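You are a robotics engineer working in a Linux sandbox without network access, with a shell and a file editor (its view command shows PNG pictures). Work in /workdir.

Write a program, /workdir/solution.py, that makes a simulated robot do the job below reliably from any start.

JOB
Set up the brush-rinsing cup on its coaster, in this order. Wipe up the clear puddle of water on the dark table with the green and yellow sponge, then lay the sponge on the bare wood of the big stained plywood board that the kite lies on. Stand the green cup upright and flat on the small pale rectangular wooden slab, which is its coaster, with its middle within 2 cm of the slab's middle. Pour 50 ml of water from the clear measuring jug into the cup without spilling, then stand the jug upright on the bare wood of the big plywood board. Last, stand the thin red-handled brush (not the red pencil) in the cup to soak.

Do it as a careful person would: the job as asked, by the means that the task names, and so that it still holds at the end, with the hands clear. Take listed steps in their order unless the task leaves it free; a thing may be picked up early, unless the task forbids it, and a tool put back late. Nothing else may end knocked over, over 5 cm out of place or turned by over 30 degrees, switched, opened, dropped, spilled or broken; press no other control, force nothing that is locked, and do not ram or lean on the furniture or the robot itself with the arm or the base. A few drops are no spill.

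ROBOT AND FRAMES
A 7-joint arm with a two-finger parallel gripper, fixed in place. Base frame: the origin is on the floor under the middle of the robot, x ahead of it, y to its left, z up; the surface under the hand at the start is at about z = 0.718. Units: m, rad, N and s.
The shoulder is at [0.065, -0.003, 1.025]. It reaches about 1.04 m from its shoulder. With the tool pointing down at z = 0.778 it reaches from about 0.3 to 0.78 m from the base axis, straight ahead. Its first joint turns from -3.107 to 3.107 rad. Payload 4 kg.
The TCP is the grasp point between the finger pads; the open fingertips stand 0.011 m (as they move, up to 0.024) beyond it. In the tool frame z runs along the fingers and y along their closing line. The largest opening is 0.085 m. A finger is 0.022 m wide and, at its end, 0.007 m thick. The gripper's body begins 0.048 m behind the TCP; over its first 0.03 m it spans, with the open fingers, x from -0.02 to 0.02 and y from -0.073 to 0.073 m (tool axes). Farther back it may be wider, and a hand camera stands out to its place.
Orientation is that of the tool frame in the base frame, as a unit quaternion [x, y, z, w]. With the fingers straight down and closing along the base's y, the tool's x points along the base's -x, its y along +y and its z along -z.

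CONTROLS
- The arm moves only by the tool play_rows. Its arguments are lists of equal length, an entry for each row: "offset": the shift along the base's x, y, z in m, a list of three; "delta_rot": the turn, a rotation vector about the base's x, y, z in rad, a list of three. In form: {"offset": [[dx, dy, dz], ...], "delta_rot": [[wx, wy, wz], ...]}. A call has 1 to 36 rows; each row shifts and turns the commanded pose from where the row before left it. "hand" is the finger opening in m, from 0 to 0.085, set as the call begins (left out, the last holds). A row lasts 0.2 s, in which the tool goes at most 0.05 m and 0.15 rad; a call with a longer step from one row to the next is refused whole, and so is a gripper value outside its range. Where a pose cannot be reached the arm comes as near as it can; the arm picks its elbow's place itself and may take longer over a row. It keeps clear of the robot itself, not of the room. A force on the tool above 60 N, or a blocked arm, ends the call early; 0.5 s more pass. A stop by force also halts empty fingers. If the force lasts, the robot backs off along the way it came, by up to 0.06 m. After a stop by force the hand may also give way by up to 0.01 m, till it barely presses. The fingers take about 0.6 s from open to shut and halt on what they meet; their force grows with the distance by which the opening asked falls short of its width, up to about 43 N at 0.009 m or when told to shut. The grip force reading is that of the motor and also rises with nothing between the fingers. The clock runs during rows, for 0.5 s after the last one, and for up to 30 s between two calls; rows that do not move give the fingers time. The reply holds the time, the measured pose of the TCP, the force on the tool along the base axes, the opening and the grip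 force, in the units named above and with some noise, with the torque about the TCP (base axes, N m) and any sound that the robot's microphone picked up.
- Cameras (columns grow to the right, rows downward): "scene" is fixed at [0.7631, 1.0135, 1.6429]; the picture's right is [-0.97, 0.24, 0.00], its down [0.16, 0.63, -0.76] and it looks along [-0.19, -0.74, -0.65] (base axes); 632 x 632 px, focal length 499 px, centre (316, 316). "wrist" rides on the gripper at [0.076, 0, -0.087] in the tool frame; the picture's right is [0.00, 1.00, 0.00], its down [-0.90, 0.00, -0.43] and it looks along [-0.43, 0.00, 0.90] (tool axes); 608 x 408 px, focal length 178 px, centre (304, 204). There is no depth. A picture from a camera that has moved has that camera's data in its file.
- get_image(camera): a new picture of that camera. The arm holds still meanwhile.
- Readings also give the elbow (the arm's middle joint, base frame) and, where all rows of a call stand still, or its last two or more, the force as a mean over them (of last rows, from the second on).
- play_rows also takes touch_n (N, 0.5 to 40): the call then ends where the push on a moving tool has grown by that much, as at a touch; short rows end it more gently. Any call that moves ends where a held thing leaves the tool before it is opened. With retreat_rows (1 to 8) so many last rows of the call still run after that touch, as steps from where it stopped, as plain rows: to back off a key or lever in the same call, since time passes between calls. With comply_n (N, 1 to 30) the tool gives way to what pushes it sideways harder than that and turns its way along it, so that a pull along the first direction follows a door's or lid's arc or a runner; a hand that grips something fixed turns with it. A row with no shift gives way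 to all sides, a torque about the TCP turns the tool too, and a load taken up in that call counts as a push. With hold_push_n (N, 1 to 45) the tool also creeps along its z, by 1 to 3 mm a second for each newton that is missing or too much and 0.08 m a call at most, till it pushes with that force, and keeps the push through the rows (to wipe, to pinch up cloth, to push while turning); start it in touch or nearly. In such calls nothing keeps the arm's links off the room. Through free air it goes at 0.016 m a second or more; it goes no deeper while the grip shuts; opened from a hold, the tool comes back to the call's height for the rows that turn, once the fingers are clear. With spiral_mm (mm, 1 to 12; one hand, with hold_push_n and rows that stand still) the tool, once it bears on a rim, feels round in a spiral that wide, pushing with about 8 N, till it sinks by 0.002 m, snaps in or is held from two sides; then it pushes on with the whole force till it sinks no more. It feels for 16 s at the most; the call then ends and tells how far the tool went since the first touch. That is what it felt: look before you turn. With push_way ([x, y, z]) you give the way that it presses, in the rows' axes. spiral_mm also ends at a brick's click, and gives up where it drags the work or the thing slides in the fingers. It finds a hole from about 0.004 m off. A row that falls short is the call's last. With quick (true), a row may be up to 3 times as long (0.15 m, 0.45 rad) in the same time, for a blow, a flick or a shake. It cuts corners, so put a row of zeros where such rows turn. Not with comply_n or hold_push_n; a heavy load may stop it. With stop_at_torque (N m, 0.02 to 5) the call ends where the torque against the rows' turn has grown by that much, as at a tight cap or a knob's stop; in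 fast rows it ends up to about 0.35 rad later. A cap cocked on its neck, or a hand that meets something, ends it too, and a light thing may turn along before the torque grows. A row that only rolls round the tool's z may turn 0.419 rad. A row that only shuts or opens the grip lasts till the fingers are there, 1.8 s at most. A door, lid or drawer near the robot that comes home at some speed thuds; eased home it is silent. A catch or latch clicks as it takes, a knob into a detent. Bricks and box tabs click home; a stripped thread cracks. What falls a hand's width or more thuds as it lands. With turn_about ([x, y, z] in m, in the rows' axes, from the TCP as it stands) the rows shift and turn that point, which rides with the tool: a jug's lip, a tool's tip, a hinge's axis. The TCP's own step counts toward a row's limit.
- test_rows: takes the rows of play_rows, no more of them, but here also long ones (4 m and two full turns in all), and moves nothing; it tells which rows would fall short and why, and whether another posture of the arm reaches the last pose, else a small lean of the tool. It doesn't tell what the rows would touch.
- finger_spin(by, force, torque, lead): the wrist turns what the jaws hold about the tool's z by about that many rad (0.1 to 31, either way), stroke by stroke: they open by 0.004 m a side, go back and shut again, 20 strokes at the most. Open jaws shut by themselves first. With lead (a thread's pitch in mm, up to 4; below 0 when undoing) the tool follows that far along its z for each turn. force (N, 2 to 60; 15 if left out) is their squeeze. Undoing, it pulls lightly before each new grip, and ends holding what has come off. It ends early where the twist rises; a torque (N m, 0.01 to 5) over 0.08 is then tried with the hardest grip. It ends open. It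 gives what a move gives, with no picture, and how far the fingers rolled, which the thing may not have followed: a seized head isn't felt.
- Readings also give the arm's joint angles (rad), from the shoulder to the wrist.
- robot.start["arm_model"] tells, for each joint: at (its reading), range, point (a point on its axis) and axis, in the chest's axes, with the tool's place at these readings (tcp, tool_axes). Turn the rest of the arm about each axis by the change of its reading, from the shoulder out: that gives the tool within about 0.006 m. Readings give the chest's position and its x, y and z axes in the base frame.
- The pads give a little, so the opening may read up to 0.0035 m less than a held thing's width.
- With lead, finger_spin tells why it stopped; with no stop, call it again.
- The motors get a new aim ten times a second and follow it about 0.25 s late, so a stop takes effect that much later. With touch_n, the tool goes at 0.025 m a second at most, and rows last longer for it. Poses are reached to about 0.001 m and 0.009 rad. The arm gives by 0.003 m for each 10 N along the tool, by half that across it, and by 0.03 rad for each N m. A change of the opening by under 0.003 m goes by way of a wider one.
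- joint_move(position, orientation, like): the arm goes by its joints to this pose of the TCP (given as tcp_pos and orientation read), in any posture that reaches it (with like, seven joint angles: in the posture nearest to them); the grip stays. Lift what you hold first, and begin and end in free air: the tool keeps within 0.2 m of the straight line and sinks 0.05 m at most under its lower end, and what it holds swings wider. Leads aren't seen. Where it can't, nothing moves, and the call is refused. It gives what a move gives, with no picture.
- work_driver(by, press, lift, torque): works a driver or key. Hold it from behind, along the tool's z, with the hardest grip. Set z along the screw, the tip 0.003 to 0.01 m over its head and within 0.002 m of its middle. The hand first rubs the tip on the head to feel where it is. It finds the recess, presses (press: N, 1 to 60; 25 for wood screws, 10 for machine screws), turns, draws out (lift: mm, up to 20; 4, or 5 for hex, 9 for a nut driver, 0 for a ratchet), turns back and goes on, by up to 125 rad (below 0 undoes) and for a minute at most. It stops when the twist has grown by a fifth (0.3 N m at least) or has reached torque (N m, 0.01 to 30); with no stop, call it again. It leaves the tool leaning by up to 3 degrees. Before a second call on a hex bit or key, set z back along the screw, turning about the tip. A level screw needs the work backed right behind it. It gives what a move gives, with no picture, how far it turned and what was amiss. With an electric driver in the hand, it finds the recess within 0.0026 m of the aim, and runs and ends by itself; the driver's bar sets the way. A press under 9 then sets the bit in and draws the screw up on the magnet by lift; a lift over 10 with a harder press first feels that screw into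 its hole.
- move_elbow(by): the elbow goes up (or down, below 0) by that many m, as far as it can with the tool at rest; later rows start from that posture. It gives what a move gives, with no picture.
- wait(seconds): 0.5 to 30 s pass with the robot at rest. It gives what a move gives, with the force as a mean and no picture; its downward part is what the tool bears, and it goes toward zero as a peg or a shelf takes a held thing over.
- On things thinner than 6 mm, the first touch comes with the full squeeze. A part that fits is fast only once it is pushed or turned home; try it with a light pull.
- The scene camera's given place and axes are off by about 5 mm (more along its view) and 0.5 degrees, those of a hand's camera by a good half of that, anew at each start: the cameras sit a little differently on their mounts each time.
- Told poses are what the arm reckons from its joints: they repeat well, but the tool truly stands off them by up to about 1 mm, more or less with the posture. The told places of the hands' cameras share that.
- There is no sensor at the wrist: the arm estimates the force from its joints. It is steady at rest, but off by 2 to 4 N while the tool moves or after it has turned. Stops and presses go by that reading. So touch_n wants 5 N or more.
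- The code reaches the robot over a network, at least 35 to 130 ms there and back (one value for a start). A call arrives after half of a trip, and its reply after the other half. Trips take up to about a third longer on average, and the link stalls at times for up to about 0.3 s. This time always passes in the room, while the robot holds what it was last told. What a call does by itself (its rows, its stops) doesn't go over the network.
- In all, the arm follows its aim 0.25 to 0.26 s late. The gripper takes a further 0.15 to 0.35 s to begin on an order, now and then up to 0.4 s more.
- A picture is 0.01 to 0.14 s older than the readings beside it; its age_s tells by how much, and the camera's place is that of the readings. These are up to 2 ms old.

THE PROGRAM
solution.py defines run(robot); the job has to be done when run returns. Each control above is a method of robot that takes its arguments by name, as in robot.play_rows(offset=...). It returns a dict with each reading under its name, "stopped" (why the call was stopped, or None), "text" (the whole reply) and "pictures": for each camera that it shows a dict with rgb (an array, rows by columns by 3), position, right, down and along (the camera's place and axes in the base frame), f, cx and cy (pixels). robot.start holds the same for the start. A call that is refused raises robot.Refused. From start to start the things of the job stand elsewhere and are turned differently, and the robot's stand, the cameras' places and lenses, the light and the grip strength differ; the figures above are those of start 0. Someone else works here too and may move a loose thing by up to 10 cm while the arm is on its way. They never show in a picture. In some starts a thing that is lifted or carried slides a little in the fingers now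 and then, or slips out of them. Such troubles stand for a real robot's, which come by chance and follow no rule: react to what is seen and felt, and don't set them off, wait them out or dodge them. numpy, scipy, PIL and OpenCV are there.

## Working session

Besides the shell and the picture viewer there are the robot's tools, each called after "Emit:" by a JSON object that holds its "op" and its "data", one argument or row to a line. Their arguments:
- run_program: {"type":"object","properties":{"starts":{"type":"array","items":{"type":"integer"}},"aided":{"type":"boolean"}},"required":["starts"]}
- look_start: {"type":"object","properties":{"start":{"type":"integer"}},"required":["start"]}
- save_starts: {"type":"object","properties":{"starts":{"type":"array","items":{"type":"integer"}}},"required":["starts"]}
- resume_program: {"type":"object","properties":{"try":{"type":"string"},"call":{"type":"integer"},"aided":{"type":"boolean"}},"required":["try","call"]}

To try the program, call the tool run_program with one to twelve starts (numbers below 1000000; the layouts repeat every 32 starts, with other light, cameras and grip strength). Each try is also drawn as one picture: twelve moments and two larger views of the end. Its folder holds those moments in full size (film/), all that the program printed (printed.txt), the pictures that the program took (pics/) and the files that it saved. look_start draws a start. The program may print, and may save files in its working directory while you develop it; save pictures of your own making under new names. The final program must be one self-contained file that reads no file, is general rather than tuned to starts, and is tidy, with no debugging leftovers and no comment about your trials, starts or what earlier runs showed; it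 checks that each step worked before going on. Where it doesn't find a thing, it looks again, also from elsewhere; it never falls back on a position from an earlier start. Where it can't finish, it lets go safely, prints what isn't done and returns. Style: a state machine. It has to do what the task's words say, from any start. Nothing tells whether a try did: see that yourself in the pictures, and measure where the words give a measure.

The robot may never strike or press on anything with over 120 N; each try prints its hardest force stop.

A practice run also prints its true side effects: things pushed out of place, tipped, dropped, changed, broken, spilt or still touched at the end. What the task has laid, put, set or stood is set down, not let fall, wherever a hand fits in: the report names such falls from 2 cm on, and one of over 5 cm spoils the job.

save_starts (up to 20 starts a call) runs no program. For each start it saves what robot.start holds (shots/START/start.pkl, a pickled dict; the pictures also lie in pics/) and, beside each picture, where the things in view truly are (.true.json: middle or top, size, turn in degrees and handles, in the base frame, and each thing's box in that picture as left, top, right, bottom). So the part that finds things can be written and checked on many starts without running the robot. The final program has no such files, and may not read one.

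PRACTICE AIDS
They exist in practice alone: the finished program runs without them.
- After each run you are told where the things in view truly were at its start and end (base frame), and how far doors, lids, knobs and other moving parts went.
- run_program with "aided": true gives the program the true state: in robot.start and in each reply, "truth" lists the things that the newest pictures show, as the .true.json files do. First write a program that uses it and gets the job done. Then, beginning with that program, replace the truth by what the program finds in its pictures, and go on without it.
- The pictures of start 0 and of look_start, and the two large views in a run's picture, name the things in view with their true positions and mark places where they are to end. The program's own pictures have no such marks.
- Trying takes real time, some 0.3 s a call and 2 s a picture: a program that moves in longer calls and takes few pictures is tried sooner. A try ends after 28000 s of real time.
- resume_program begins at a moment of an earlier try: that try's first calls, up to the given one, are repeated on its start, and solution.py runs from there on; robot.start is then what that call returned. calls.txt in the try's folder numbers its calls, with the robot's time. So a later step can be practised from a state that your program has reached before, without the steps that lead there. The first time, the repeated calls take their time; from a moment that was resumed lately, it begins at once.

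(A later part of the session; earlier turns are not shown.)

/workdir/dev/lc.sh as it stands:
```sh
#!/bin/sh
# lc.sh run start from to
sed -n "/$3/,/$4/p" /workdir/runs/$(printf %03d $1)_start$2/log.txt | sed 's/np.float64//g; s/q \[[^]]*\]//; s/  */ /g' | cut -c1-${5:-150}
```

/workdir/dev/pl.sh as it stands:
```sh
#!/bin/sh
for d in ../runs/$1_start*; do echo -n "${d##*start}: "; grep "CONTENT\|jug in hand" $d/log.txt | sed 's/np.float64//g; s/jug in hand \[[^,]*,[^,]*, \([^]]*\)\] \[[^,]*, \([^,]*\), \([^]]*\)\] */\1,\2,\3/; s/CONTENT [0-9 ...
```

```bash
cd /workdir/dev; cat parts/00_head.py parts/05_const.py parts/07_dbg.py parts/40_arm.py parts/50_hand.py; cat build.sh
```

```text
"""Wipes up the puddle and sets up the brush-rinsing cup on its coaster."""

import collections
import contextlib
import copy
import enum
import itertools

import cv2
import numpy as np
from scipy import ndimage, optimize
from scipy.sparse import csgraph
from scipy.spatial import cKDTree
from scipy.spatial.transform import Rotation

UP = np.array([0.0, 0.0, 1.0])
TABLE_Z = 0.718
BOARD_Z = TABLE_Z + 0.002


AREA_LOW, AREA_HIGH = (0.12, -0.52), (0.92, 0.92)
TABLE_COLOUR = np.array([98.0, 78.0, 59.0])

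WIDEST = 0.085
PAD_CORNER = np.array([-0.011, 0.0, 0.024])
MOUNT_SPREAD = [0.003, 0.003, 0.004, 0.006, 0.006, 0.006]
FINGER_OUTLINE_OPEN = np.array([[0.26, 0.08], [0.50, 0.08], [0.78, 0.38], [1.15, 0.40],
                                [1.85, 1.10], [1.85, 1.30], [0.00, 1.30], [0.00, 0.60],
                                [0.40, 0.62], [0.26, 0.36]])
FINGER_OUTLINE_SHUT = np.array([[0.00, 0.02], [0.14, 0.02], [0.26, 0.22], [0.60, 0.33],
                                [1.60, 1.00], [1.85, 1.30], [0.00, 1.30], [0.00, 0.60],
                                [0.00, 0.62], [0.00, 0.36]])
def DBG(*a): print(*a,file=_LOG()); _LOG().flush()
_PICS=[]; _F=[]; _N=[0]
def _LOG():
    if not _F: _F.append(open('log.txt','w'))
    return _F[0]
_print=print
def _print2(*a,**k):
    _print(*a,**k)
    if 'file' not in k: DBG('PRINT',*a)
def DBG_PIC(arm):
    import json
    _N[0]+=1
    _PICS.append(dict(gap=arm.gap,mount=list(arm.mount),gains=[float(x) for x in arm.gains],p=list(arm.pose.p),R=arm.pose.R.tolist(),t=arm.reading['t'])); json.dump(_PICS,open('picmeta.json','w'))
    DBG('   pic',len(_PICS)-1)
def DBG_READING(arm,opt):
    l=arm.reading; _N[0]+=1
    extra={k:v for k,v in l.items() if k not in ('t','tcp_pos','contact_force','ft_torque','finger_gap','finger_force','joint angles','stopped','text','pictures','truth','arm_model','elbow','chest position','chest axes','orientation',"joints allow a turn about the tool's z of",'mean force')}
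    DBG('     .',_N[0],l['t'],l['tcp_pos'],'F',l['contact_force'],'g',l['finger_gap'],l['finger_force'],'q',np.round(l['joint angles'],1).tolist(),opt or '',str(extra).replace("the force on the tool changed by as much as was asked; the commanded pose now lies on the row's line, as far along as the tool go",'touch')[:250] if extra else '')
if __name__!='sol': print=_print2
else: DBG=print

# ---------------------------------------------------------------- arm

class Trouble(Exception):
    """A step did not go as it should."""


class Kinematics:
    """The arm's joints, for telling beforehand which ways it can go."""

    MARGIN = 0.10

    def __init__(self, start):
        model = start["arm_model"]
        chest = Pose(start["chest position"], np.transpose(start["chest axes"]))
        self.rest = np.array(model["at"])
        self.low, self.high = np.transpose(model["range"]) + [[self.MARGIN], [-self.MARGIN]]
        self.low[3] += 0.15
        self.points = chest(model["point"])
        self.axes = unit(model["axis"]) @ chest.R.T
        self.crosses = [np.cross(np.eye(3), axis) for axis in self.axes]
        self.tool = chest @ Pose(model["tcp"], np.transpose(model["tool_axes"]))
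        self.pivot = at_height(self.points[0], 0)

    def forward(self, joints):
        R, shift, points, axes = np.eye(3), np.zeros(3), [], []
        for point, axis, K, a in zip(self.points, self.axes, self.crosses, joints - self.rest):
            points.append(R @ point + shift)
            axes.append(R @ axis)
            R = R @ (np.eye(3) + np.sin(a) * K + (1 - np.cos(a)) * K @ K)
            shift = points[-1] - R @ point
        return Pose(shift, R) @ self.tool, np.array(points), np.array(axes)

    def first_guess(self, goal):
        wrist = goal([0, 0, -0.31]) - self.pivot
        joints = np.array([bearing(wrist), 0.6, 0.0, 1.4, 0.0, 1.1, 0.0])
        M = self.forward(joints)[0].R.T @ goal.R
        joints[6] = -np.arctan2(M[1, 0] - M[0, 1], M[0, 0] + M[1, 1])
        return joints

    def solve(self, goal, near=None):
        """Joint angles for a pose, or None where the arm doesn't get there."""
        joints = self.first_guess(goal) if near is None else np.array(near, float)
        for _ in range(25):
            joints = np.clip(joints, self.low, self.high)
            pose, points, axes = self.forward(joints)
            error = np.r_[goal.p - pose.p, 0.3 * turn_between(pose.R, goal.R)]
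            if np.linalg.norm(error) < 5e-4:
                return joints
            J = np.vstack([np.cross(axes, pose.p - points).T, 0.3 * axes.T])
            for _ in range(2):
                step = J.T @ np.linalg.solve(J @ J.T + 1e-4 * np.eye(6), error)
                stuck = np.where(step < 0, joints <= self.low, joints >= self.high)
                if not stuck.any():
                    break
                J[:, stuck] = 0
            joints = joints + step * min(1.0, 0.3 / (np.abs(step).max() + 1e-9))
        return None

    def trace(self, poses, joints=None):
        """The joint angles along a list of poses, or None where one is out of reach."""
        chain = []
        for pose in poses:
            solved = self.solve(pose, joints)
            if solved is None or (chain and np.abs(solved - joints).max() > 1.0):
                return None
            joints = solved
            chain.append(joints)
        return np.array(chain)

    def strain(self, chain):
        """Grows as the joints near their ends or the wrist nears being straight."""
        room = np.minimum(chain - self.low, self.high - chain).min()
        return max(0.0, 0.2 - room) + max(0.0, 0.45 - np.abs(chain[:, 5]).min())

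    def polar(self, pose):
        """Bearing, reach, height, yaw against the bearing, and the lean's two parts."""
        offset = pose.p - self.pivot
        axis = np.cross(-UP, pose.R[:, 2])
        lean = axis * np.arccos(np.clip(-pose.R[2, 2], -1, 1)) / max(np.linalg.norm(axis), 1e-9)
        yaw = bearing((turn(-lean) @ pose.R)[:, 0])
        return np.r_[bearing(offset), np.hypot(*offset[:2]), offset[2],
                     wrap(yaw - bearing(offset)), (turn(-yaw * UP) @ lean)[:2]]

    def swings(self, start, goal):
        """Two lists of poses that lead round the robot's stand, one for each way of the wrist."""
        a, b = self.polar(start), self.polar(goal)
        short = wrap(b[3] - a[3])
        for roll in (short, short - np.copysign(2 * np.pi, short)):
            b[3] = a[3] + roll
            count = int(np.abs((b - a) * [20, 35, 35, 5, 6, 6]).max()) + 2
            yield [Pose(self.pivot + reach * heading(side) + z * UP,
                        turn((side + yaw) * UP) @ turn([*lean, 0]) @ tool_axes(0))
                   for side, reach, z, yaw, *lean in np.linspace(a, b, count)]

    def best_swing(self, start, end, onward, joints):
        """The shorter swing, unless only the other keeps the last joint off its stops; or None."""
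        strained = None
        for poses in self.swings(start, end):
            chain = self.trace(poses + [onward], joints)
            if chain is not None:
                if self.low[6] + 0.01 < chain[-1, 6] < self.high[6] - 0.01:
                    return poses
                strained = strained or poses
        return strained


class Arm:
    """Moves the robot and keeps its newest readings."""

    ROW_TIME, MOST_ROWS = 0.2, 36

    def __init__(self, robot):
        self.robot = robot
        self.reading = robot.start
        self.kinematics = Kinematics(robot.start)
        self.mount, self.gains, self.missed = np.zeros(6), np.ones(3), []
        self.newest = View(robot.start["pictures"]["wrist"], gap=self.gap)
        self.camera = self.pose.inverse() @ self.newest.told

    @property
    def pose(self):
        return Pose(self.reading["tcp_pos"],
                    Rotation.from_quat(self.reading["orientation"]).as_matrix())

    @property
    def joints(self):
        return np.array(self.reading["joint angles"])

    @property
    def gap(self):
        return self.reading["finger_gap"]

    @property
    def touched(self):
        return "changed by as much as was asked" in self.reading["text"]

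    def play(self, poses, **options):
        """One call with a row for each pose. Tells whether it ran to its end."""
        steps = list(zip([self.pose] + poses, poses))
        self.reading = self.robot.play_rows(
            offset=[(b.p - a.p).tolist() for a, b in steps],
            delta_rot=[turn_between(a.R, b.R).tolist() for a, b in steps], **options)
        DBG_READING(self, options)
        return not self.reading["stopped"]

    def follow(self, poses, speed=0.2, spin=0.6, **options):
        """Goes through the poses, easing in and out. Tells whether it got through unstopped."""
        way = [self.pose] + list(poses)
        lengths = np.array([a.gap_to(b) for a, b in zip(way, way[1:])])
        clock = np.r_[0, np.cumsum((lengths / [speed, spin]).max(1) / self.ROW_TIME + 1e-6)]
        ramp = 0 if options.keys() & {"touch_n", "hold_push_n"} else 3
        calls = int(np.ceil(clock[-1] / (self.MOST_ROWS - ramp)))
        rows = np.arange(int(np.ceil(clock[-1] / calls)) + ramp)
        paces = np.minimum(np.minimum(rows, rows[::-1]), ramp) + 1.0
        for call in range(calls):
            times = clock[-1] * (call + np.cumsum(paces) / paces.sum()) / calls
            places = np.interp(times, clock, np.arange(len(way)))
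            legs = np.minimum(places.astype(int), len(way) - 2)
            if not self.play([way[i].toward(way[i + 1], s - i) for i, s in zip(legs, places)],
                             **options):
                return False
        return True

    def move(self, poses, **options):
        """Like follow, for ways that should be free."""
        unstopped = self.follow(poses, **options)
        if not unstopped or not self.pose.is_near(poses[-1], 0.008, 0.06):
            self.missed.append(poses[-1])
            raise Trouble("the arm fell short of its aim: " + (self.reading["stopped"] or "no stop"))

    def misses_near(self, poses):
        """How often the arm has fallen short of an aim like one of these."""
        return sum(any(aim.is_near(pose, 0.03, 0.12) for pose in poses) for aim in self.missed)

    def take_posture(self, goal):
        """Goes to a pose by the joints, in an easy posture. Tells whether there was a way."""
        joints = self.kinematics.solve(goal)
        if joints is None:
            return False
        try:
            self.reading = self.robot.joint_move(
                position=goal.p.tolist(), orientation=Rotation.from_matrix(goal.R).as_quat().tolist(),
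                like=joints.tolist())
        except self.robot.Refused:
            DBG("REFUSED posture")
            return False
        DBG_READING(self, "posture")
        if self.reading["stopped"]:
            raise Trouble("the arm was stopped: " + self.reading["stopped"])
        return True

    def grip(self, opening):
        self.play([self.pose], hand=float(opening))

    def wait(self, seconds):
        self.reading = self.robot.wait(seconds=seconds)
        DBG_READING(self, "wait")

    def look(self):
        picture = self.robot.get_image(camera="wrist")["pictures"]["wrist"]
        DBG_PIC(self)
        self.newest = View(picture, self.mount, self.gains, self.gap)
        return self.newest

    def pose_in(self, view):
        """Where the tool was when this picture was taken."""
        return view.told @ self.camera.inverse()

    def foresee(self, pose):
        """A view that tells what the camera would cover with the tool at this pose."""
        view = copy.copy(self.newest)
        view.pose = pose @ self.camera
        return view


# ---------------------------------------------------------------- hand

def hand_spheres(gap):
    """Spheres round the fingers, gripper, camera and wrist: x, y, z in the tool, and radius."""
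    tip = np.interp(gap, [0.02, 0.06, WIDEST], [0.024, 0.019, 0.011])
    half = np.array([[x, gap / 2 + 0.0035, tip - back, 0.006]
                     for x in (-0.006, 0.006) for back in (0.005, 0.015, 0.026)]
                    + [[0, gap / 2 + 0.012, tip - 0.045, 0.018], [0, gap / 3 + 0.025, -0.062, 0.024],
                       [0.055, 0.028, -0.15, 0.028]])
    middle = [[0, 0, -0.095, 0.04], [-0.04, 0, -0.085, 0.026], [0.083, 0, -0.1, 0.024],
              [0, 0, -0.15, 0.05], [0, 0, -0.2, 0.05], [0, 0, -0.25, 0.05], [0, 0, -0.31, 0.06]]
    return np.vstack([half, half * [1, -1, 1, 1], middle])


class Hand:
    """Moves the gripper, and what it holds, between the things on the table."""

    OVER_ALL = TABLE_Z + 0.21
    POSTURE_HEIGHT = TABLE_Z + 0.28

    def __init__(self, arm, things):
        self.arm, self.kinematics, self.things = arm, arm.kinematics, things
        self.held = self.taken_at = self.hold = self.first_hold = self.opening = self.gaps = None
        self.stand = vessel_surface(0.09, 0.09, 0.4) + self.kinematics.pivot + TABLE_Z * UP
        self.clutter = cKDTree(np.empty((0, 3)))

    def others(self, *spared):
        return [thing for thing in self.things
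                if thing.pose is not None and thing is not self.held and thing not in spared]

    def obstacles(self, *spared):
        return cKDTree(np.vstack([self.stand] + [t.pose(t.surface) for t in self.others(*spared)]))

    def spheres(self, gap, load=None, hold=None):
        if load is None:
            return hand_spheres(gap)
        points = hold(load.surface[::3])
        return np.vstack([hand_spheres(gap), np.c_[points, np.full(len(points), 0.005)]])

    @staticmethod
    def room(poses, spheres, obstacles):
        """For each pose: how near the spheres come to an obstacle, up to 0.04 m."""
        distance = obstacles.query([pose(spheres[:, :3]) for pose in poses],
                                   distance_upper_bound=0.1)[0]
        return np.minimum((distance - spheres[:, 3]).min(1), 0.04)

    def outward(self, p):
        return bearing(at_height(p, 0) - self.kinematics.pivot)

    def rooms(self, poses):
        """The room of the hand and its load: from the things of the job, and from all else."""
        spheres = self.spheres(self.arm.gap, self.held, self.hold)
        return [self.room(poses, spheres, obstacles) for obstacles in (self.obstacles(), self.clutter)]

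    def way_to(self, goal, least_z):
        """Poses that lead up, round and down to the goal, no higher than needed; or None."""
        for z in np.arange(least_z, TABLE_Z + 0.42, 0.025):
            ends = [pose.raised_to(max(z, pose.p[2])) for pose in (self.arm.pose, goal)]
            poses = self.kinematics.best_swing(*ends, goal, self.arm.joints)
            if poses and all(room.min() > min(0.03, room[0] - 0.003, room[-1] - 0.003)
                             for room in self.rooms(poses)):
                return poses + [goal]
        return None

    def go(self, goal, least_z):
        way = self.way_to(goal, least_z)
        if way is None:
            raise Trouble("there is no free way for the hand")
        self.arm.move(way, **self.pace)

    @property
    def pace(self):
        if isinstance(self.held, (Cup, Jug)):
            return {"speed": 0.09, "spin": 0.35}
        return {"speed": 0.14 if self.held else 0.22, "spin": 0.7}

    def travel(self, goal):
        """Takes the empty hand over everything to a high pose, and the arm to an easy posture."""
        def in_the_open(pose):
            spot = self.kinematics.pivot + 0.48 * heading(self.outward(pose.p))
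            return Pose(at_height(spot, self.POSTURE_HEIGHT), tool_axes(pose.yaw))

        arm, joints = self.arm, self.kinematics.solve(goal)
        if joints is None:
            raise Trouble("a place above the table is out of reach")
        way = self.way_to(goal, self.OVER_ALL)
        if way:
            arm.follow(way, **self.pace)
        if np.abs(arm.joints - joints).max() < 0.35 and arm.pose.is_near(goal, 0.01, 0.1):
            return
        if arm.pose.p[2] < self.OVER_ALL + 0.015:
            self.rise()
        if not arm.take_posture(goal):
            arm.follow([in_the_open(arm.pose)], **self.pace)
            arm.take_posture(in_the_open(goal))
            self.go(goal, self.OVER_ALL)

    def rise(self):
        """Takes the empty hand straight up, or slantwise where that is not free or out of reach."""
        def merit(way):
            return (self.room(way, hand_spheres(self.arm.gap), self.obstacles()).min() > 0.002,
                    self.kinematics.trace(way, self.arm.joints) is not None)

        here, ways = self.arm.pose, []
        upright = tool_axes(bearing(np.cross(UP, here.R[:, 1])))
        for inward, R in itertools.product((0, 0.05, 0.1, 0.2, -0.05), (here.R, upright)):
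            goal = Pose(here.p - inward * heading(self.outward(here.p)), R)
            ways.append([here.toward(goal.raised_to(self.POSTURE_HEIGHT), share)
                         for share in np.linspace(0.15, 1, 7)])
        self.arm.follow(max(ways, key=merit), speed=0.12)

    def look_down_on(self, spot, roll=0.0, higher=0.0):
        """A picture of a spot from above, with the empty hand."""
        z, outward = self.POSTURE_HEIGHT + higher, self.outward(spot)
        for nearer, twist, lean in itertools.product((0, 0.1, 0.2), (0, 1.6, -1.6, 2.4),
                                                     (0.1, 0.3, -0.1, 0.5, -0.3, -0.5)):
            R = tool_axes(outward + roll + twist, lean)
            aim = at_height(spot, TABLE_Z + 0.04) - 0.065 * R[:, 0] - nearer * heading(outward)
            goal = Pose(aim + R[:, 2] * (z - aim[2]) / R[2, 2], R)
            if (apart(goal.p, self.kinematics.pivot) > 0.24 and not self.arm.misses_near([goal])
                    and self.kinematics.solve(goal) is not None):
                self.travel(goal)
                return self.arm.look()
        raise Trouble("a place to look from is out of reach")

    def unblocked(self, view, *spared, tool=None):
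        """The view without the parts that things hide, the held one included."""
        bodies = [thing.body() for thing in self.others(*spared)]
        bodies += [t.pose(t.HANDLE * [1.06, 2, 1]) for t in self.others(*spared) if isinstance(t, Jug)]
        if self.held:
            bodies.append(((tool or self.arm.pose_in(view)) @ self.hold)(self.held.shape))
        return view.without(*bodies)

    def look_at(self, points, R, least_z, spared=(), unlike=None):
        """Goes the least way that gives a clear sight of these points, and takes a picture."""
        here, middle = self.arm.pose.p, np.mean(points, 0)
        forward = unit(np.cross(UP, R[:, 1]))
        places = [at_height(middle, z) - ahead * forward + aside * R[:, 1]
                  for z in least_z + np.arange(0, 0.2, 0.03) for ahead in np.arange(-0.09, 0.25, 0.03)
                  for aside in (0, 0.06, -0.06, 0.12, -0.12, 0.18, -0.18)]
        for p in sorted(places, key=lambda p: np.linalg.norm(p - here) + apart(p, middle) + 2 * p[2]):
            pose = Pose(p, R)
            view = self.arm.foresee(pose)
            if unlike is not None and apart(view.pose.p, unlike.pose.p) < 0.08:
                continue
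            if (view.covers(points) > 0.95 and np.min(self.rooms([pose])) > 0.025
                    and not self.arm.misses_near([pose])
                    and self.unblocked(view, *spared, tool=pose).covers(points) > 0.9):
                way = self.way_to(pose, least_z)
                if way:
                    self.arm.move(way, **self.pace)
                    return self.arm.look()
        raise Trouble("there is no clear sight")

    def easiest(self, options, spheres, *spared, dearest=np.inf, from_here=False):
        """Of (cost, poses) pairs, the poses with the most room and the least strain; or None.

        With from_here, a free way must also lead to the first of the poses.
        """
        obstacles, best = self.obstacles(*spared), None
        for cost, poses in sorted(options, key=lambda option: option[0]):
            room = self.room(poses, spheres, obstacles).min()
            cost += 40 * max(0.0, 0.025 - room) + 0.5 * self.arm.misses_near(poses)
            chain = self.kinematics.trace(poses) if room > 0.001 and cost < dearest else None
            if chain is not None:
                cost += (2 * self.kinematics.strain(chain)
                         + 5 * max(0.0, 0.02 - self.room(poses, spheres, self.clutter).min()))
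                if cost < dearest and (not from_here or self.way_to(poses[0], poses[0].p[2])):
                    dearest, best = cost, poses
        DBG("easiest", round(dearest, 2)) if best else None
        return best

    def approach(self, ready, opening):
        """Brings the empty hand to the pose from which it takes a thing."""
        if abs(self.arm.gap - opening) > 0.003:
            self.arm.grip(opening)
        near = apart(ready.p, self.arm.pose.p) < 0.02 and self.arm.pose.gap_to(ready)[1] < 0.2
        least_z = ready.p[2] if near else self.OVER_ALL
        if self.way_to(ready, least_z) is None:
            self.travel(ready.raised_to(self.POSTURE_HEIGHT))
        self.go(ready, least_z)

    def shut_on(self, thing, opening, gaps):
        """Grips a thing; gaps are the least and the most opening that show that it is held."""
        self.arm.grip(opening)
        self.opening, self.gaps = opening, gaps
        if not self.feels_load():
            raise Trouble(f"the fingers missed the {thing.name}")
        self.held, self.taken_at = thing, thing.pose
        self.hold = self.first_hold = self.arm.pose.inverse() @ thing.pose

    def feels_load(self):
        gap, force = self.arm.gap, self.arm.reading["finger_force"]
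        return self.gaps[0] <= gap <= self.gaps[1] and (force > 1.5 or gap > self.opening + 0.002)

    def lift(self, by):
        self.arm.move([self.arm.pose.shifted(by * UP)], speed=0.06)

    def check_hold(self, view=None):
        """Sees that the thing is still in the fingers. Tells whether it has shifted there."""
        view = view or self.arm.look()
        tool = self.arm.pose_in(view)
        pose = self.held.in_hand(view, tool, tool @ self.first_hold)
        if pose is None or not self.feels_load():
            raise Trouble(f"the {self.held.name} is not safe in the fingers")
        hold = tool.inverse() @ pose
        shifted = self.shift_from(hold) > 0.006
        DBG(self.held.name, "in hand", ((hold @ self.first_hold.inverse()).p * 1e3).round(1).tolist(), np.degrees(turn_between(self.first_hold.R, hold.R)).round(1).tolist(), "SHIFTED" * int(shifted))
        if shifted:
            self.hold = hold
        return shifted

    def shift_from(self, hold):
        """How far, at most, the held thing's parts are from where that hold would have them."""
        return np.linalg.norm(hold(self.held.shape) - self.hold(self.held.shape), axis=1).max()

    def carrying(self, pose):
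        """The tool's pose that has the held thing at this pose."""
        return pose @ self.hold.inverse()

    def touch_down(self, goal):
        """Lowers the hand until it bears on something. Returns how far above the goal that was."""
        leeway = 0.015 + (self.shift_from(self.first_hold) if self.held else 0)
        heights = []
        for _ in range(3):
            unstopped = self.arm.follow([goal.shifted(-leeway * UP)], speed=0.018, touch_n=6)
            if not unstopped and not self.arm.touched:
                raise Trouble("the arm was stopped: " + self.arm.reading["stopped"])
            height = self.arm.pose.p[2] - goal.p[2]
            DBG("touch", round(height, 4))
            if height < 0.003 or any(abs(height - h) < 0.002 for h in heights):
                break
            heights.append(height)
            self.arm.play([self.arm.pose.shifted(0.008 * UP)])
        return height

    def let_go(self, opening, back):
        """Opens the fingers and draws the hand back along them."""
        if self.held:
            self.held.pose = self.arm.pose @ self.hold
        self.held = None
        self.arm.grip(opening)
        self.arm.follow([self.arm.pose @ Pose([0, 0, -back])], speed=0.07)

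#!/bin/bash
cd /workdir/dev; cat parts/*.py > sol.py
```

```bash
cd /workdir/dev; ./lc.sh 27 64 "== POUR" "== STAND_JUG" | cut -c1-200; sh pl.sh 027
```

```text
== POUR 153.7
easiest 0.11
pouring -90.0
 . 89 159.8 [0.3788, 0.4417, 0.9106] F [0.9, 2.0, -3.3] g 0.004 20.8 
 pic 32
best of [1.33]
jug in hand [-0.0, -0.0, 0.0] [-0.0, 0.0, -1.5] 
 . 91 163.3 [0.3786, 0.413, 0.9663] F [2.4, 0.8, -5.7] g 0.004 19.6 
 . 92 164.8 [0.3786, 0.413, 0.9659] F [2.4, 1.3, -6.2] g 0.004 19.9 wait 
 pic 33
best of [1.32]
jug in hand [-0.0, 0.0, 0.0] [-0.0, 0.0, -1.5] 
cup ((0.8), [0.3506, 0.2526, 0.727], (0.0), True) ((0.81), [0.3506, 0.2526, 0.727], (0.0), True)
slab ((0.51), [0.3506, 0.2502, 0.718], (0.1), True) ((0.51), [0.3506, 0.2502, 0.718], (0.1), True)
cup off centre 0.0008950621765408602
level [[0.8966, 0.0223], [0.9431, 0.0223], [0.9767, 0.0223]]
CONTENT 61.2 poured 0.0 after None
 . 94 169.7 [0.3798, 0.3458, 0.9361] F [3.8, 1.5, -7.2] g 0.004 20.4 
 pic 34
cup unmoved 0.73 0.24 0.7
 . 96 174.5 [0.3786, 0.324, 0.9336] F [3.1, 2.4, -7.9] g 0.004 20.2 
 . 97 178.0 [0.3788, 0.3239, 0.9337] F [3.9, 2.0, -7.2] g 0.004 19.7 wait 
 . 98 180.9 [0.3794, 0.3467, 0.9364] F [3.2, 0.8, -7.3] g 0.004 20.0 
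 . 99 182.5 [0.3797, 0.3465, 0.9359] F [2.8, 0.8, -7.4] g 0.004 19.7 wait 
 . 100 186.6 [0.3791, 0.4122, 0.967] F [2.2, 1.0, -5.3] g 0.004 20.1 
 . 101 188.2 [0.3791, 0.4122, 0.9668] F [2.3, 0.9, -5.5] g 0.004 20.0 wait 
 pic 35
best of [1.09]
jug in hand [-0.0, -0.0, 2.0] [-0.0, 2.0, -1.5] SHIFTED
cup ((0.83), [0.3505, 0.2527, 0.727], (0.0), True) ((0.83), [0.3505, 0.2527, 0.727], (0.0), True)
slab ((0.46), [0.3505, 0.2503, 0.718], (0.1), True) ((0.47), [0.3505, 0.2503, 0.718], (0.1), True)
cup off centre 0.0009764821455149603
level [[0.8986, 0.0259], [0.9411, 0.0259], [0.9787, 0.0259]]
CONTENT 73.0 poured 11.8 after 69.2
 . 103 193.0 [0.3792, 0.3445, 0.9367] F [2.9, 1.5, -7.8] g 0.0036 19.5 
 pic 36
cup unmoved 0.73 0.24 1.0
 . 105 198.0 [0.3794, 0.3212, 0.9345] F [3.9, 1.2, -8.3] g 0.0036 19.6 
 . 106 201.5 [0.3794, 0.3213, 0.9347] F [3.2, 1.3, -8.5] g 0.0036 19.5 wait 
 . 107 204.7 [0.3797, 0.3449, 0.937] F [3.0, 1.2, -7.9] g 0.0036 19.9 
 . 108 206.2 [0.3795, 0.3447, 0.9369] F [3.4, 0.9, -8.1] g 0.0036 19.5 wait 
 . 109 210.6 [0.3793, 0.4122, 0.9688] F [2.7, 2.0, -4.1] g 0.004 19.9 
 . 110 212.1 [0.3792, 0.4121, 0.9684] F [1.4, 1.2, -5.3] g 0.004 19.8 wait 
 pic 37
best of [1.04]
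jug in hand [-0.0, -0.0, 2.0] [0.0, 4.0, -1.5] 
cup ((0.83), [0.3507, 0.2529, 0.727], (0.0), True) ((0.83), [0.3507, 0.2529, 0.727], (0.0), True)
slab ((0.47), [0.3507, 0.2504, 0.718], (0.1), True) ((0.47), [0.3507, 0.2504, 0.718], (0.1), True)
cup off centre 0.0011376311000465278
level [[0.9182, 0.0282], [0.9216, 0.0282], [0.9982, 0.0282]]
CONTENT 80.8 poured 19.6 after 70.53
 . 112 216.9 [0.3793, 0.3443, 0.9371] F [2.8, 3.2, -7.6] g 0.0036 19.6 
 pic 38
cup unmoved 0.7 0.22 0.8
 . 114 222.3 [0.3803, 0.3189, 0.9363] F [3.3, 1.4, -9.8] g 0.0036 20.1 
 . 115 225.9 [0.3802, 0.319, 0.9364] F [3.1, 1.0, -9.9] g 0.0036 20.3 wait 
 . 116 229.0 [0.3792, 0.3444, 0.9367] F [2.3, 1.3, -7.7] g 0.0036 20.1 
 . 117 230.6 [0.3792, 0.3443, 0.9367] F [2.4, 1.3, -8.1] g 0.0036 20.0 wait 
 . 118 234.7 [0.3794, 0.4122, 0.9681] F [1.1, 2.0, -4.8] g 0.0036 19.8 
 . 119 236.2 [0.3795, 0.4122, 0.9683] F [1.0, 1.8, -4.5] g 0.0036 19.4 wait 
 pic 39
best of [1.04]
jug in hand [-0.0, 0.0, 0.0] [-0.0, 4.0, -0.0] 
cup ((0.83), [0.3507, 0.2529, 0.727], (0.0), True) ((0.83), [0.3507, 0.2529, 0.727], (0.0), True)
slab ((0.47), [0.3507, 0.2504, 0.718], (0.1), True) ((0.47), [0.3507, 0.2504, 0.718], (0.1), True)
cup off centre 0.001164194114391629
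level [[0.9178, 0.0282], [0.9221, 0.0282], [0.9978, 0.0282]]
CONTENT 80.9 poured 19.8 after 72.01
 . 121 241.1 [0.3797, 0.3453, 0.9359] F [3.2, 2.0, -7.5] g 0.0036 19.8 
 pic 40
cup unmoved 0.73 0.24 0.7
 . 123 246.9 [0.3796, 0.3167, 0.9372] F [3.7, 0.5, -8.0] g 0.0036 19.5 
 . 124 250.4 [0.3797, 0.3167, 0.9373] F [3.6, 0.4, -8.7] g 0.0036 19.5 wait 
 . 125 253.9 [0.3791, 0.3442, 0.9372] F [3.6, 1.2, -8.0] g 0.0036 19.3 
 . 126 255.5 [0.3792, 0.3441, 0.9372] F [3.6, 1.6, -7.9] g 0.0036 19.6 wait 
 . 127 259.6 [0.3796, 0.4122, 0.9678] F [1.8, 1.1, -5.1] g 0.0036 19.7 
 . 128 261.1 [0.3794, 0.4122, 0.9681] F [1.5, 0.5, -5.4] g 0.0036 19.4 wait 
 pic 41
best of [0.83]
jug in hand [0.0, -0.0, -0.0] [-0.0, 6.0, 1.5] SHIFTED
cup ((0.82), [0.3503, 0.2528, 0.727], (0.0), True) ((0.83), [0.3503, 0.2528, 0.727], (0.0), True)
slab ((0.51), [0.3503, 0.2505, 0.718], (0.1), True) ((0.51), [0.3503, 0.2505, 0.718], (0.1), True)
cup off centre 0.0009668872192772687
level [[0.8745, 0.0325], [0.9546, 0.0325], [0.9653, 0.0325]]
CONTENT 95.7 poured 34.6 after 72.53
 . 130 266.1 [0.3795, 0.3465, 0.9359] F [3.6, 0.2, -7.2] g 0.0036 19.4 
 pic 42
cup unmoved 0.63 0.21 0.9
 . 132 271.7 [0.3792, 0.3203, 0.9358] F [4.1, 0.7, -8.6] g 0.0036 18.9 
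 . 133 275.3 [0.3793, 0.3203, 0.9359] F [3.7, 1.3, -9.3] g 0.0036 19.9 wait 
 . 134 278.6 [0.3791, 0.3455, 0.9356] F [3.2, 0.3, -8.5] g 0.0036 19.0 
 . 135 280.1 [0.3788, 0.3458, 0.9356] F [3.8, 1.7, -7.0] g 0.0036 19.0 wait 
 . 136 284.3 [0.3787, 0.4128, 0.9667] F [3.1, 0.8, -5.7] g 0.0036 19.7 
 . 137 285.8 [0.3788, 0.4126, 0.9667] F [2.3, 1.0, -5.1] g 0.0036 20.3 wait 
 pic 43
best of [0.85]
jug in hand [0.0, -0.0, 0.0] [-0.0, 6.0, 1.5] 
cup ((0.81), [0.3508, 0.2527, 0.727], (0.0), True) ((0.82), [0.3508, 0.2527, 0.727], (0.0), True)
slab ((0.47), [0.3507, 0.2502, 0.718], (0.1), True) ((0.47), [0.3507, 0.2502, 0.718], (0.1), True)
cup off centre 0.0010318052872490045
level [[0.1245, 0.0613], [0.9257, 0.0354], [0.9943, 0.0354]]
CONTENT 105.8 poured 44.7 after 72.17
 . 139 290.6 [0.3798, 0.3458, 0.9353] F [3.0, 1.7, -7.0] g 0.0036 19.6 
 pic 44
cup unmoved 0.79 0.21 0.7
 . 141 296.2 [0.3797, 0.3199, 0.9366] F [4.0, 0.7, -8.5] g 0.0032 19.1 
 . 142 299.7 [0.3797, 0.3199, 0.9366] F [4.4, 1.7, -8.9] g 0.0032 19.1 wait 
 . 143 303.1 [0.3795, 0.3463, 0.9356] F [3.3, 0.3, -7.7] g 0.0032 18.9 
 . 144 304.6 [0.3794, 0.3462, 0.9355] F [3.1, 0.5, -8.0] g 0.0032 19.3 wait 
 . 145 308.7 [0.3788, 0.4122, 0.9669] F [2.4, 1.4, -5.5] g 0.0032 18.5 
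 . 146 310.3 [0.3788, 0.412, 0.9668] F [2.1, 1.5, -4.9] g 0.0032 18.8 wait 
 pic 45
best of [1.15]
jug in hand [0.0, 0.0, 4.0] [0.0, 2.0, -0.0] SHIFTED
cup ((0.8), [0.3503, 0.2524, 0.727], (0.0), True) ((0.8), [0.3503, 0.2524, 0.727], (0.0), True)
slab ((0.46), [0.3503, 0.25, 0.718], (0.1), True) ((0.46), [0.3503, 0.25, 0.718], (0.1), True)
cup off centre 0.0005746134495072771
level [[0.8313, 0.0412], [0.877, 0.0412], [0.9024, 0.0411]]
CONTENT 126.1 poured 64.9 after 71.97
PRINT Poured 65 ml.
 . 148 314.3 [0.3799, 0.441, 0.9137] F [1.2, 1.5, -3.4] g 0.0032 19.0 
== STAND_JUG 314.3
53: 0,0,0 0,0,0 2,0,0 [0.0@None] 2,0,0 [24.6@69.8] 4,2,0S [43.6@70.67] 6,2,0 [46.1@70.75] 14,0,0S 
54: 0,0,0 0,0,0 0,0,0 [0.0@None] 0,0,0 [19.0@69.8] 0,0,0 [37.2@71.28] 0,0,0 [49.2@72.16] 0,0,0 
55: 0,0,0 0,0,0 0,0,0 [0.0@None] 0,0,0 [21.2@69.8] 2,0,0 [35.2@71.23] 2,0,0 [48.1@71.99] 0,-2,1.5S 
56: 0,0,0 0,0,-1.5 0,0,-1.5 [0.0@None] 0,0,-1.5 [25.2@69.8] 0,0,-1.5 [39.3@71.28] 0,0,0 [51.7@71.89] 0,0,0 
57: 2,0,0 0,0,0 0,0,0 [0.0@None] 0,0,0 [21.2@69.8] 0,0,0 [36.3@71.28] 0,0,0 [48.5@72.06] 0,0,0 
58: 0,0,-1.5 0,0,-1.5 0,-2,-1.5 [0.0@None] 0,0,-1.5 [15.1@69.8] 0,0,-1.5 [27.4@71.28] 0,4,-1.5S [44.1@72.16] 0,6,-1.5 [44.3@71.58] 0,6,-1.5 [44.0@72.17] 0,6,0 [43.9@73.13] 0,8,0S [48.7@73.44] 2,4,-1.5S 
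59: 2,0,1.5 2,0,1.5 2,0,1.5 [0.0@None] 2,0,1.5 [19.7@69.8] 2,0,1.5 [36.3@71.21] 2,2,1.5S [48.4@71.56] 2,0,1.5 
60: 0,0,-1.5 0,-2,0 0,-2,0 [0.0@None] 0,0,0 [14.1@69.8] 10,4,0S [14.0@70.68] 16,4,-1.5S [21.5@69.98] 16,2,0S [36.4@70.86] 22,4,-1.5S [35.8@71.27] 22,4,-1.5 22,4,-1.5 0,0,0 0,0,0 0,0,0 [36.1@69.27] 0,0,0 [36.4@70.75] 0,0,0 [45.4@72.18] 0,0,0 [52.6@72.52] 8,2,3S 
61: 2,0,-1.5 2,0,0 0,0,0 2,0,0 [0.0@None] 2,0,0 [21.8@69.8] 2,2,0 [37.3@71.28] 2,2,0 [48.2@71.92] 2,0,0 
62: 0,0,0 0,0,0 0,0,0 [0.0@None] 0,0,0 [21.4@69.8] 0,0,0 [35.3@71.28] 2,2,-1.5 [35.7@72.23] 0,2,0 [46.4@73.38] 0,2,0 
63: 0,-2,1.5S 2,-2,1.5 2,-2,1.5 [0.0@None] 2,0,0S [14.1@69.2] 2,0,0 [31.5@70.5] 2,0,0 [45.6@71.79] 2,0,0 [50.2@71.94] 6,0,3S 
64: 0,0,-1.5 0,0,-1.5 0,0,-1.5 [0.0@None] 2,2,-1.5S [11.8@69.2] 2,4,-1.5 [19.6@70.53] 0,4,0 [19.8@72.01] 0,6,1.5S [34.6@72.53] 0,6,1.5 [44.7@72.17] 4,2,0S [64.9@71.97] 12,4,3S 
```

```bash
cd /workdir/dev; cat w1.py; cat pl.sh; ls; ls ..; cat parts/20_camera.py parts/22_edges.py
```

```text
from common import *
import sol,sys,re
from sol import *
ims=[]
for d in sorted(sum([glob.glob(f'/workdir/runs/{r}_*') for r in sys.argv[1:]],[])):
    r,s=map(int,re.findall(r'(\d+)_start(\d+)',d)[0]); L=open(d+'/log.txt').read(); V=views((r,s))
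    c=np.array([float(x) for x in re.search(r'puddle \d+ \[(.*?)\]',L)[1].split()])
    i=int(re.search(r'== TAKE_CUP.*?pic (\d+)',L,re.S)[1])
    g=Grid.around(c,0.1,0.001)
    b=max(V[:8],key=lambda v:v.covers(g.points(TABLE_Z)[::10,::10])-0.3*apart(v.pose.p,c))
    ims+= [lab(b.colours(g.points(TABLE_Z))[0][:200,:200]*1.3,f'{s} before'),lab(V[i].colours(g.points(TABLE_Z))[0][:200,:200]*1.3,'after')]
save('a.png',tile(ims,6))
#!/bin/sh
for d in ../runs/$1_start*; do echo -n "${d##*start}: "; grep "CONTENT\|jug in hand" $d/log.txt | sed 's/np.float64//g; s/jug in hand \[[^,]*,[^,]*, \([^]]*\)\] \[[^,]*, \([^,]*\), \([^]]*\)\] */\1,\2,\3/; s/CONTENT [0-9.]* poured \(.*\) after \(.*\)/[\1@\2]/; s/-0\.0/0/g; s/\.0,/,/g; s/\.0$//; s/\.0SH/SH/; s/SHIFTED/S/' | tr '\n' ' '; echo; done
a.png
b.py
b1.py
b2.pkl
b2.py
b3.py
base0.py
build.sh
clutter.npy
common.py
e.py
e1.py
ed.py
exp1.py
exp2.py
exp3.py
g1.py
g2.py
g3.py
g4.py
j1.py
j2.py
j3.py
j4.py
jugset.py
kin0.py
lc.sh
lg.sh
m4.npy
md.py
mk
mkexp.py
mock.out
mock.py
o1.txt
o2.txt
old
parts
parts_handle
pl.sh
puddle.npy
s0.png
s1.png
s2.png
s3.png
sol.py
sol_022.py
sv.py
sv2.py
sv3.py
t.py
t1.py
t2.py
t3.py
t4.py
t5.py
t6.py
t7.py
t8.py
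w0.png
w1.png
w1.py
w2.png
w2.py
w3.png
w3.py
x1.py
dev
pics
runs
shots
solution.py
start0

# ---------------------------------------------------------------- pictures

class Grid:
    """A level raster in the base frame; rows run along x, columns along y."""

    def __init__(self, low, high, step):
        self.low, self.step = np.array(low[:2], float), step
        self.x, self.y = np.meshgrid(np.arange(low[0], high[0], step),
                                     np.arange(low[1], high[1], step), indexing="ij")

    @classmethod
    def around(cls, p, half, step):
        return cls(np.asarray(p[:2]) - half, np.asarray(p[:2]) + half, step)

    def points(self, z):
        return np.dstack([self.x, self.y, np.full_like(self.x, z)])

    def places(self, mask):
        return np.c_[self.x[mask], self.y[mask]]

    def peak(self, layer):
        cell = np.unravel_index(np.argmax(layer), layer.shape)
        return np.array([self.x[cell], self.y[cell]])

    def hull(self, mask):
        corners = cv2.convexHull(cv2.findNonZero(mask.astype(np.uint8)))
        return cv2.fillPoly(np.zeros(self.x.shape, np.uint8), [corners], 1) > 0

    def distance_to(self, p):
        return np.hypot(self.x - p[0], self.y - p[1])

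    def read(self, layer, points, outside=0.0):
        cells = (np.asarray(points)[..., :2] - self.low) / self.step
        return ndimage.map_coordinates(layer.astype(np.float32), np.moveaxis(cells, -1, 0),
                                       order=1, cval=outside)


def sample(image, uv):
    uv = np.asarray(uv, np.float32)
    flat = uv.reshape(-1, uv.shape[-2], 2)
    out = cv2.remap(image, flat, None, cv2.INTER_LINEAR, borderMode=cv2.BORDER_CONSTANT)
    return out.reshape(uv.shape[:-1] + image.shape[2:])


def blur(image, sigma):
    return cv2.GaussianBlur(image.astype(np.float32), (0, 0), sigma)


def disc(radius):
    size = 2 * int(round(radius)) + 1
    return cv2.getStructuringElement(cv2.MORPH_ELLIPSE, (size, size))


def morph(mask, operation, radius):
    return cv2.morphologyEx(mask.astype(np.uint8), operation, disc(radius)) > 0


def blobs(mask, least):
    labels, count = ndimage.label(mask)
    sizes = np.bincount(labels.ravel())
    return [labels == i for i in np.argsort(-sizes) if i and sizes[i] >= least]


class View:
    """One picture with the place of its camera."""

    def __init__(self, picture, mount=None, gains=1.0, gap=None):
        self.rgb = (np.asarray(picture["rgb"]) * gains).astype(np.float32)
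        axes = np.c_[picture["right"], picture["down"], picture["along"]]
        self.told = Pose(picture["position"], Rotation.from_matrix(axes).as_matrix())
        self.pose = self.told if mount is None else self.told.nudged(mount)
        self.f = float(picture["f"])
        self.centre = np.array([picture["cx"], picture["cy"]]) - 0.5
        self.open = np.zeros(self.rgb.shape[:2], np.float32)
        self.open[2:-2, 2:-2] = 1
        if gap is not None:
            self.hide_fingers(gap)

    def hide_fingers(self, gap):
        share = np.clip(gap / WIDEST, 0, 1)
        outline = share * FINGER_OUTLINE_OPEN + (1 - share) * FINGER_OUTLINE_SHUT
        for side in (-1, 1):
            corners = outline * [side, 1] * self.f + self.centre
            cv2.fillPoly(self.open, [np.round(corners).astype(np.int32)], 0)

    def without(self, *bodies):
        """The same view, but blind where these convex bodies are in the way."""
        view = copy.copy(self)
        view.open = self.open.copy()
        for points in bodies:
            hull = cv2.convexHull(np.round(self.project(points)).astype(np.int32))
            cv2.fillPoly(view.open, [hull], 0)
            cv2.polylines(view.open, [hull], True, 0, 5)
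        return view

    def project(self, points):
        local = (np.asarray(points, float) - self.pose.p) @ self.pose.R
        nearest = 0.02 * np.abs(local[..., :2]).max(-1, keepdims=True) + 1e-6
        return self.f * local[..., :2] / np.maximum(local[..., 2:], nearest) + self.centre

    def rays(self, uv):
        xy = (np.asarray(uv, float) - self.centre) / self.f
        return unit(np.concatenate([xy, np.ones_like(xy[..., :1])], -1) @ self.pose.R.T)

    def on_level(self, uv, z):
        """The points at height z that these pixels show."""
        rays = self.rays(uv)
        return self.pose.p + rays * (z - self.pose.p[2]) / np.minimum(rays[..., 2:], -1e-6)

    def shows(self, uv):
        return sample(self.open, uv) > 0.99

    def colours(self, points):
        """What the picture shows at these points, and which of them it covers."""
        uv = self.project(points)
        return sample(self.rgb, uv), self.shows(uv)

    def covers(self, points):
        return float(self.shows(self.project(points)).mean())


def brightness(rgb):
    return np.log(rgb.mean(-1) + 20)


def greenness(rgb):
    return np.log((rgb[..., 1] + 8) / (rgb[..., 0] + 8))


def paleness(rgb):
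    """Rises where clear plastic or water veils the brown wood, whatever the light."""
    return np.log((rgb[..., 2] + 8) / (rgb[..., 0] + 8))


def sheen(rgb):
    return np.log(rgb[..., 2] + 20) - 0.5 * np.log(rgb[..., 0] + 20)


def pale_lines(view):
    layer = paleness(view.rgb)
    return np.clip(blur(layer, 0.7) - blur(layer, 1.6), -0.03, 0.03) * view.open


def tealness(rgb):
    return (rgb[..., 1] + rgb[..., 2]) / 2 - rgb[..., 0]


def redness(rgb):
    return rgb[..., 0] - 1.25 * rgb[..., 1]


def sponginess(rgb):
    """High for both the green and the yellow of the sponge."""
    return 2 * greenness(rgb) - paleness(rgb)


def is_teal(rgb):
    return (greenness(rgb) > 0.25) & (paleness(rgb) > greenness(rgb) - 0.15) & (rgb[..., 1] > 35)


def is_sponge(rgb):
    return (sponginess(rgb) > 0.5) & (paleness(rgb) < greenness(rgb) - 0.2) & (rgb[..., 1] > 35)


def is_red(rgb):
    return (greenness(rgb) < -0.48) & (rgb[..., 0] > 70)


def is_pale_wood(rgb):
    return (rgb.mean(-1) > 115) & (paleness(rgb) < -0.22) & (np.abs(greenness(rgb) + 0.13) < 0.13)


def is_bristle(rgb):
    return (rgb.mean(-1) > 115) & (paleness(rgb) < -0.08) & (np.abs(greenness(rgb) + 0.08) < 0.14)


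def is_plywood(rgb):
    return (rgb.mean(-1) > 105) & (paleness(rgb) < -0.17) & (np.abs(greenness(rgb) + 0.1) < 0.1)


def is_table(rgb):
    return ((np.abs(brightness(rgb) - brightness(TABLE_COLOUR) + 0.1) < 0.4)
            & (np.abs(paleness(rgb) - paleness(TABLE_COLOUR)) < 0.14)
            & (np.abs(greenness(rgb) - greenness(TABLE_COLOUR) + 0.01) < 0.075))


def is_veiled(rgb):
    return (np.abs(paleness(rgb) + 0.13) < 0.19) & (np.abs(sponginess(rgb)) < 0.15)


def votes(views, test, points):
    """For each point: in how many views its colour passes the test, and how many show it."""
    passed, shown = 0, 0
    for view in views:
        rgb, seen = view.colours(points)
        passed, shown = passed + (test(rgb) & seen), shown + seen
    return passed, shown


def share_of(views, test, points):
    passed, shown = votes(views, test, points)
    return passed.sum() / max(shown.sum(), 1)


def colour_gains(views):
    """Factors that take the light's strength and cast out of the pictures."""
    grid = Grid(AREA_LOW, AREA_HIGH, 0.005)
    rgb = np.vstack([rgb[seen] for rgb, seen in (v.colours(grid.points(TABLE_Z)) for v in views)])
    gains = TABLE_COLOUR.mean() / np.median(rgb.mean(-1))
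    for _ in range(3):
        gains = TABLE_COLOUR / np.median(rgb[is_table(rgb * gains)], 0)
    return gains


def silhouette(view, pose, shape, count=90):
    """Points of a convex shape, spread evenly round its outline in this view."""
    uv = view.project(pose(shape))
    order = cv2.convexHull(uv.astype(np.float32), returnPoints=False).ravel()
    order = np.r_[order, order[0]]
    run = np.r_[0, np.cumsum(np.linalg.norm(np.diff(uv[order], axis=0), axis=1))]
    marks = np.linspace(0, run[-1], count, endpoint=False)
    return np.transpose([np.interp(marks, run, column) for column in shape[order].T])


def normals(uv):
    """Unit vectors that point out of a closed curve of pixels."""
    tangent = unit(np.roll(uv, -1, 0) - np.roll(uv, 1, 0) + 1e-9)
    normal = np.c_[tangent[:, 1], -tangent[:, 0]]
    return normal * np.sign(np.sum(normal * (uv - uv.mean(0))))


class Edge:
    """What an outline looks like in a picture: a fall from inside to outside, or a bright line."""

    STEP = 0.25

    def __init__(self, view, layer, contrast, line=False, usable=True):
        self.view, self.layer, self.contrast = view, layer.astype(np.float32), contrast
        self.line, self.usable = line, usable

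    def response(self, uv, normal, reach):
        """Offsets along the normals, and how strong the edge is there (1 is just enough)."""
        offsets = np.arange(-reach - 5, reach + 5.01, self.STEP)
        spots = uv[:, None] + offsets[:, None] * normal[:, None]
        along = (normal[:, ::-1] * [1, -1])[:, None]
        profile = np.mean([sample(self.layer, spots + k * along) for k in range(-2, 3)], 0)
        order = 2 if self.line else 1
        sigma = (1.0 if self.line else 0.8) / self.STEP
        strength = -ndimage.gaussian_filter1d(profile - profile.mean(1, keepdims=True), sigma,
                                              axis=1, order=order) / self.STEP ** order
        strength *= ndimage.minimum_filter1d(self.view.shows(spots), 21, axis=1)
        inner = np.abs(offsets) <= reach
        return offsets[inner], strength[:, inner] / self.contrast

    def find(self, uv, reach):
        """Where the edge runs near a closed curve: pixels, normals, and which of them count."""
        normal = normals(uv)
        offsets, strength = self.response(uv, normal, reach)
        best = np.argmax(strength * (1 - 0.4 * (offsets / reach) ** 2), 1)
        best, rows = np.clip(best, 1, len(offsets) - 2), np.arange(len(uv))
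        left, peak, right = (strength[rows, best + k] for k in (-1, 0, 1))
        fine = np.clip((right - left) / np.maximum(2 * (2 * peak - left - right), 1e-6), -2, 2)
        found = uv + (offsets[best] + fine * self.STEP)[:, None] * normal
        return found, normal, (peak > 1) & self.usable


def fit_outlines(edges, pixels, spread, reaches=(8, 5, 3, 2)):
    """Finds the step from a guess that lays its outlines on their edges.

    pixels(step) gives a closed curve for each edge; spread tells how far off each number may be.
    Returns the step and, for each edge, the share of its points that agree.
    """
    scale = np.diag(spread)[:, np.nonzero(spread)[0]]
    values = np.zeros(scale.shape[1])
    for reach in reaches:
        targets = [edge.find(uv, reach) for edge, uv in zip(edges, pixels(scale @ values))]

        def offsets(v):
            return [np.sum((uv - found) * normal, 1) * counts
                    for uv, (found, normal, counts) in zip(pixels(scale @ v), targets)]

        values = optimize.least_squares(lambda v: np.concatenate(offsets(v) + [0.3 * v]), values,
                                        loss="cauchy", f_scale=0.2 * reach, max_nfev=20).x
    agreement = [np.mean((np.abs(e) < 1.0) & t[2]) for e, t in zip(offsets(values), targets)]
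    return scale @ values, np.array(agreement)


def fit_pose(edges, curves, pose, spread, reaches=(8, 5, 3, 2)):
    """Moves a thing until its curves lie on their edges. Returns its pose and the agreement."""
    step, agreement = fit_outlines(
        edges, lambda s: [e.view.project(pose.nudged(s)(c)) for e, c in zip(edges, curves)],
        spread, reaches)
    return pose.nudged(step), agreement
```

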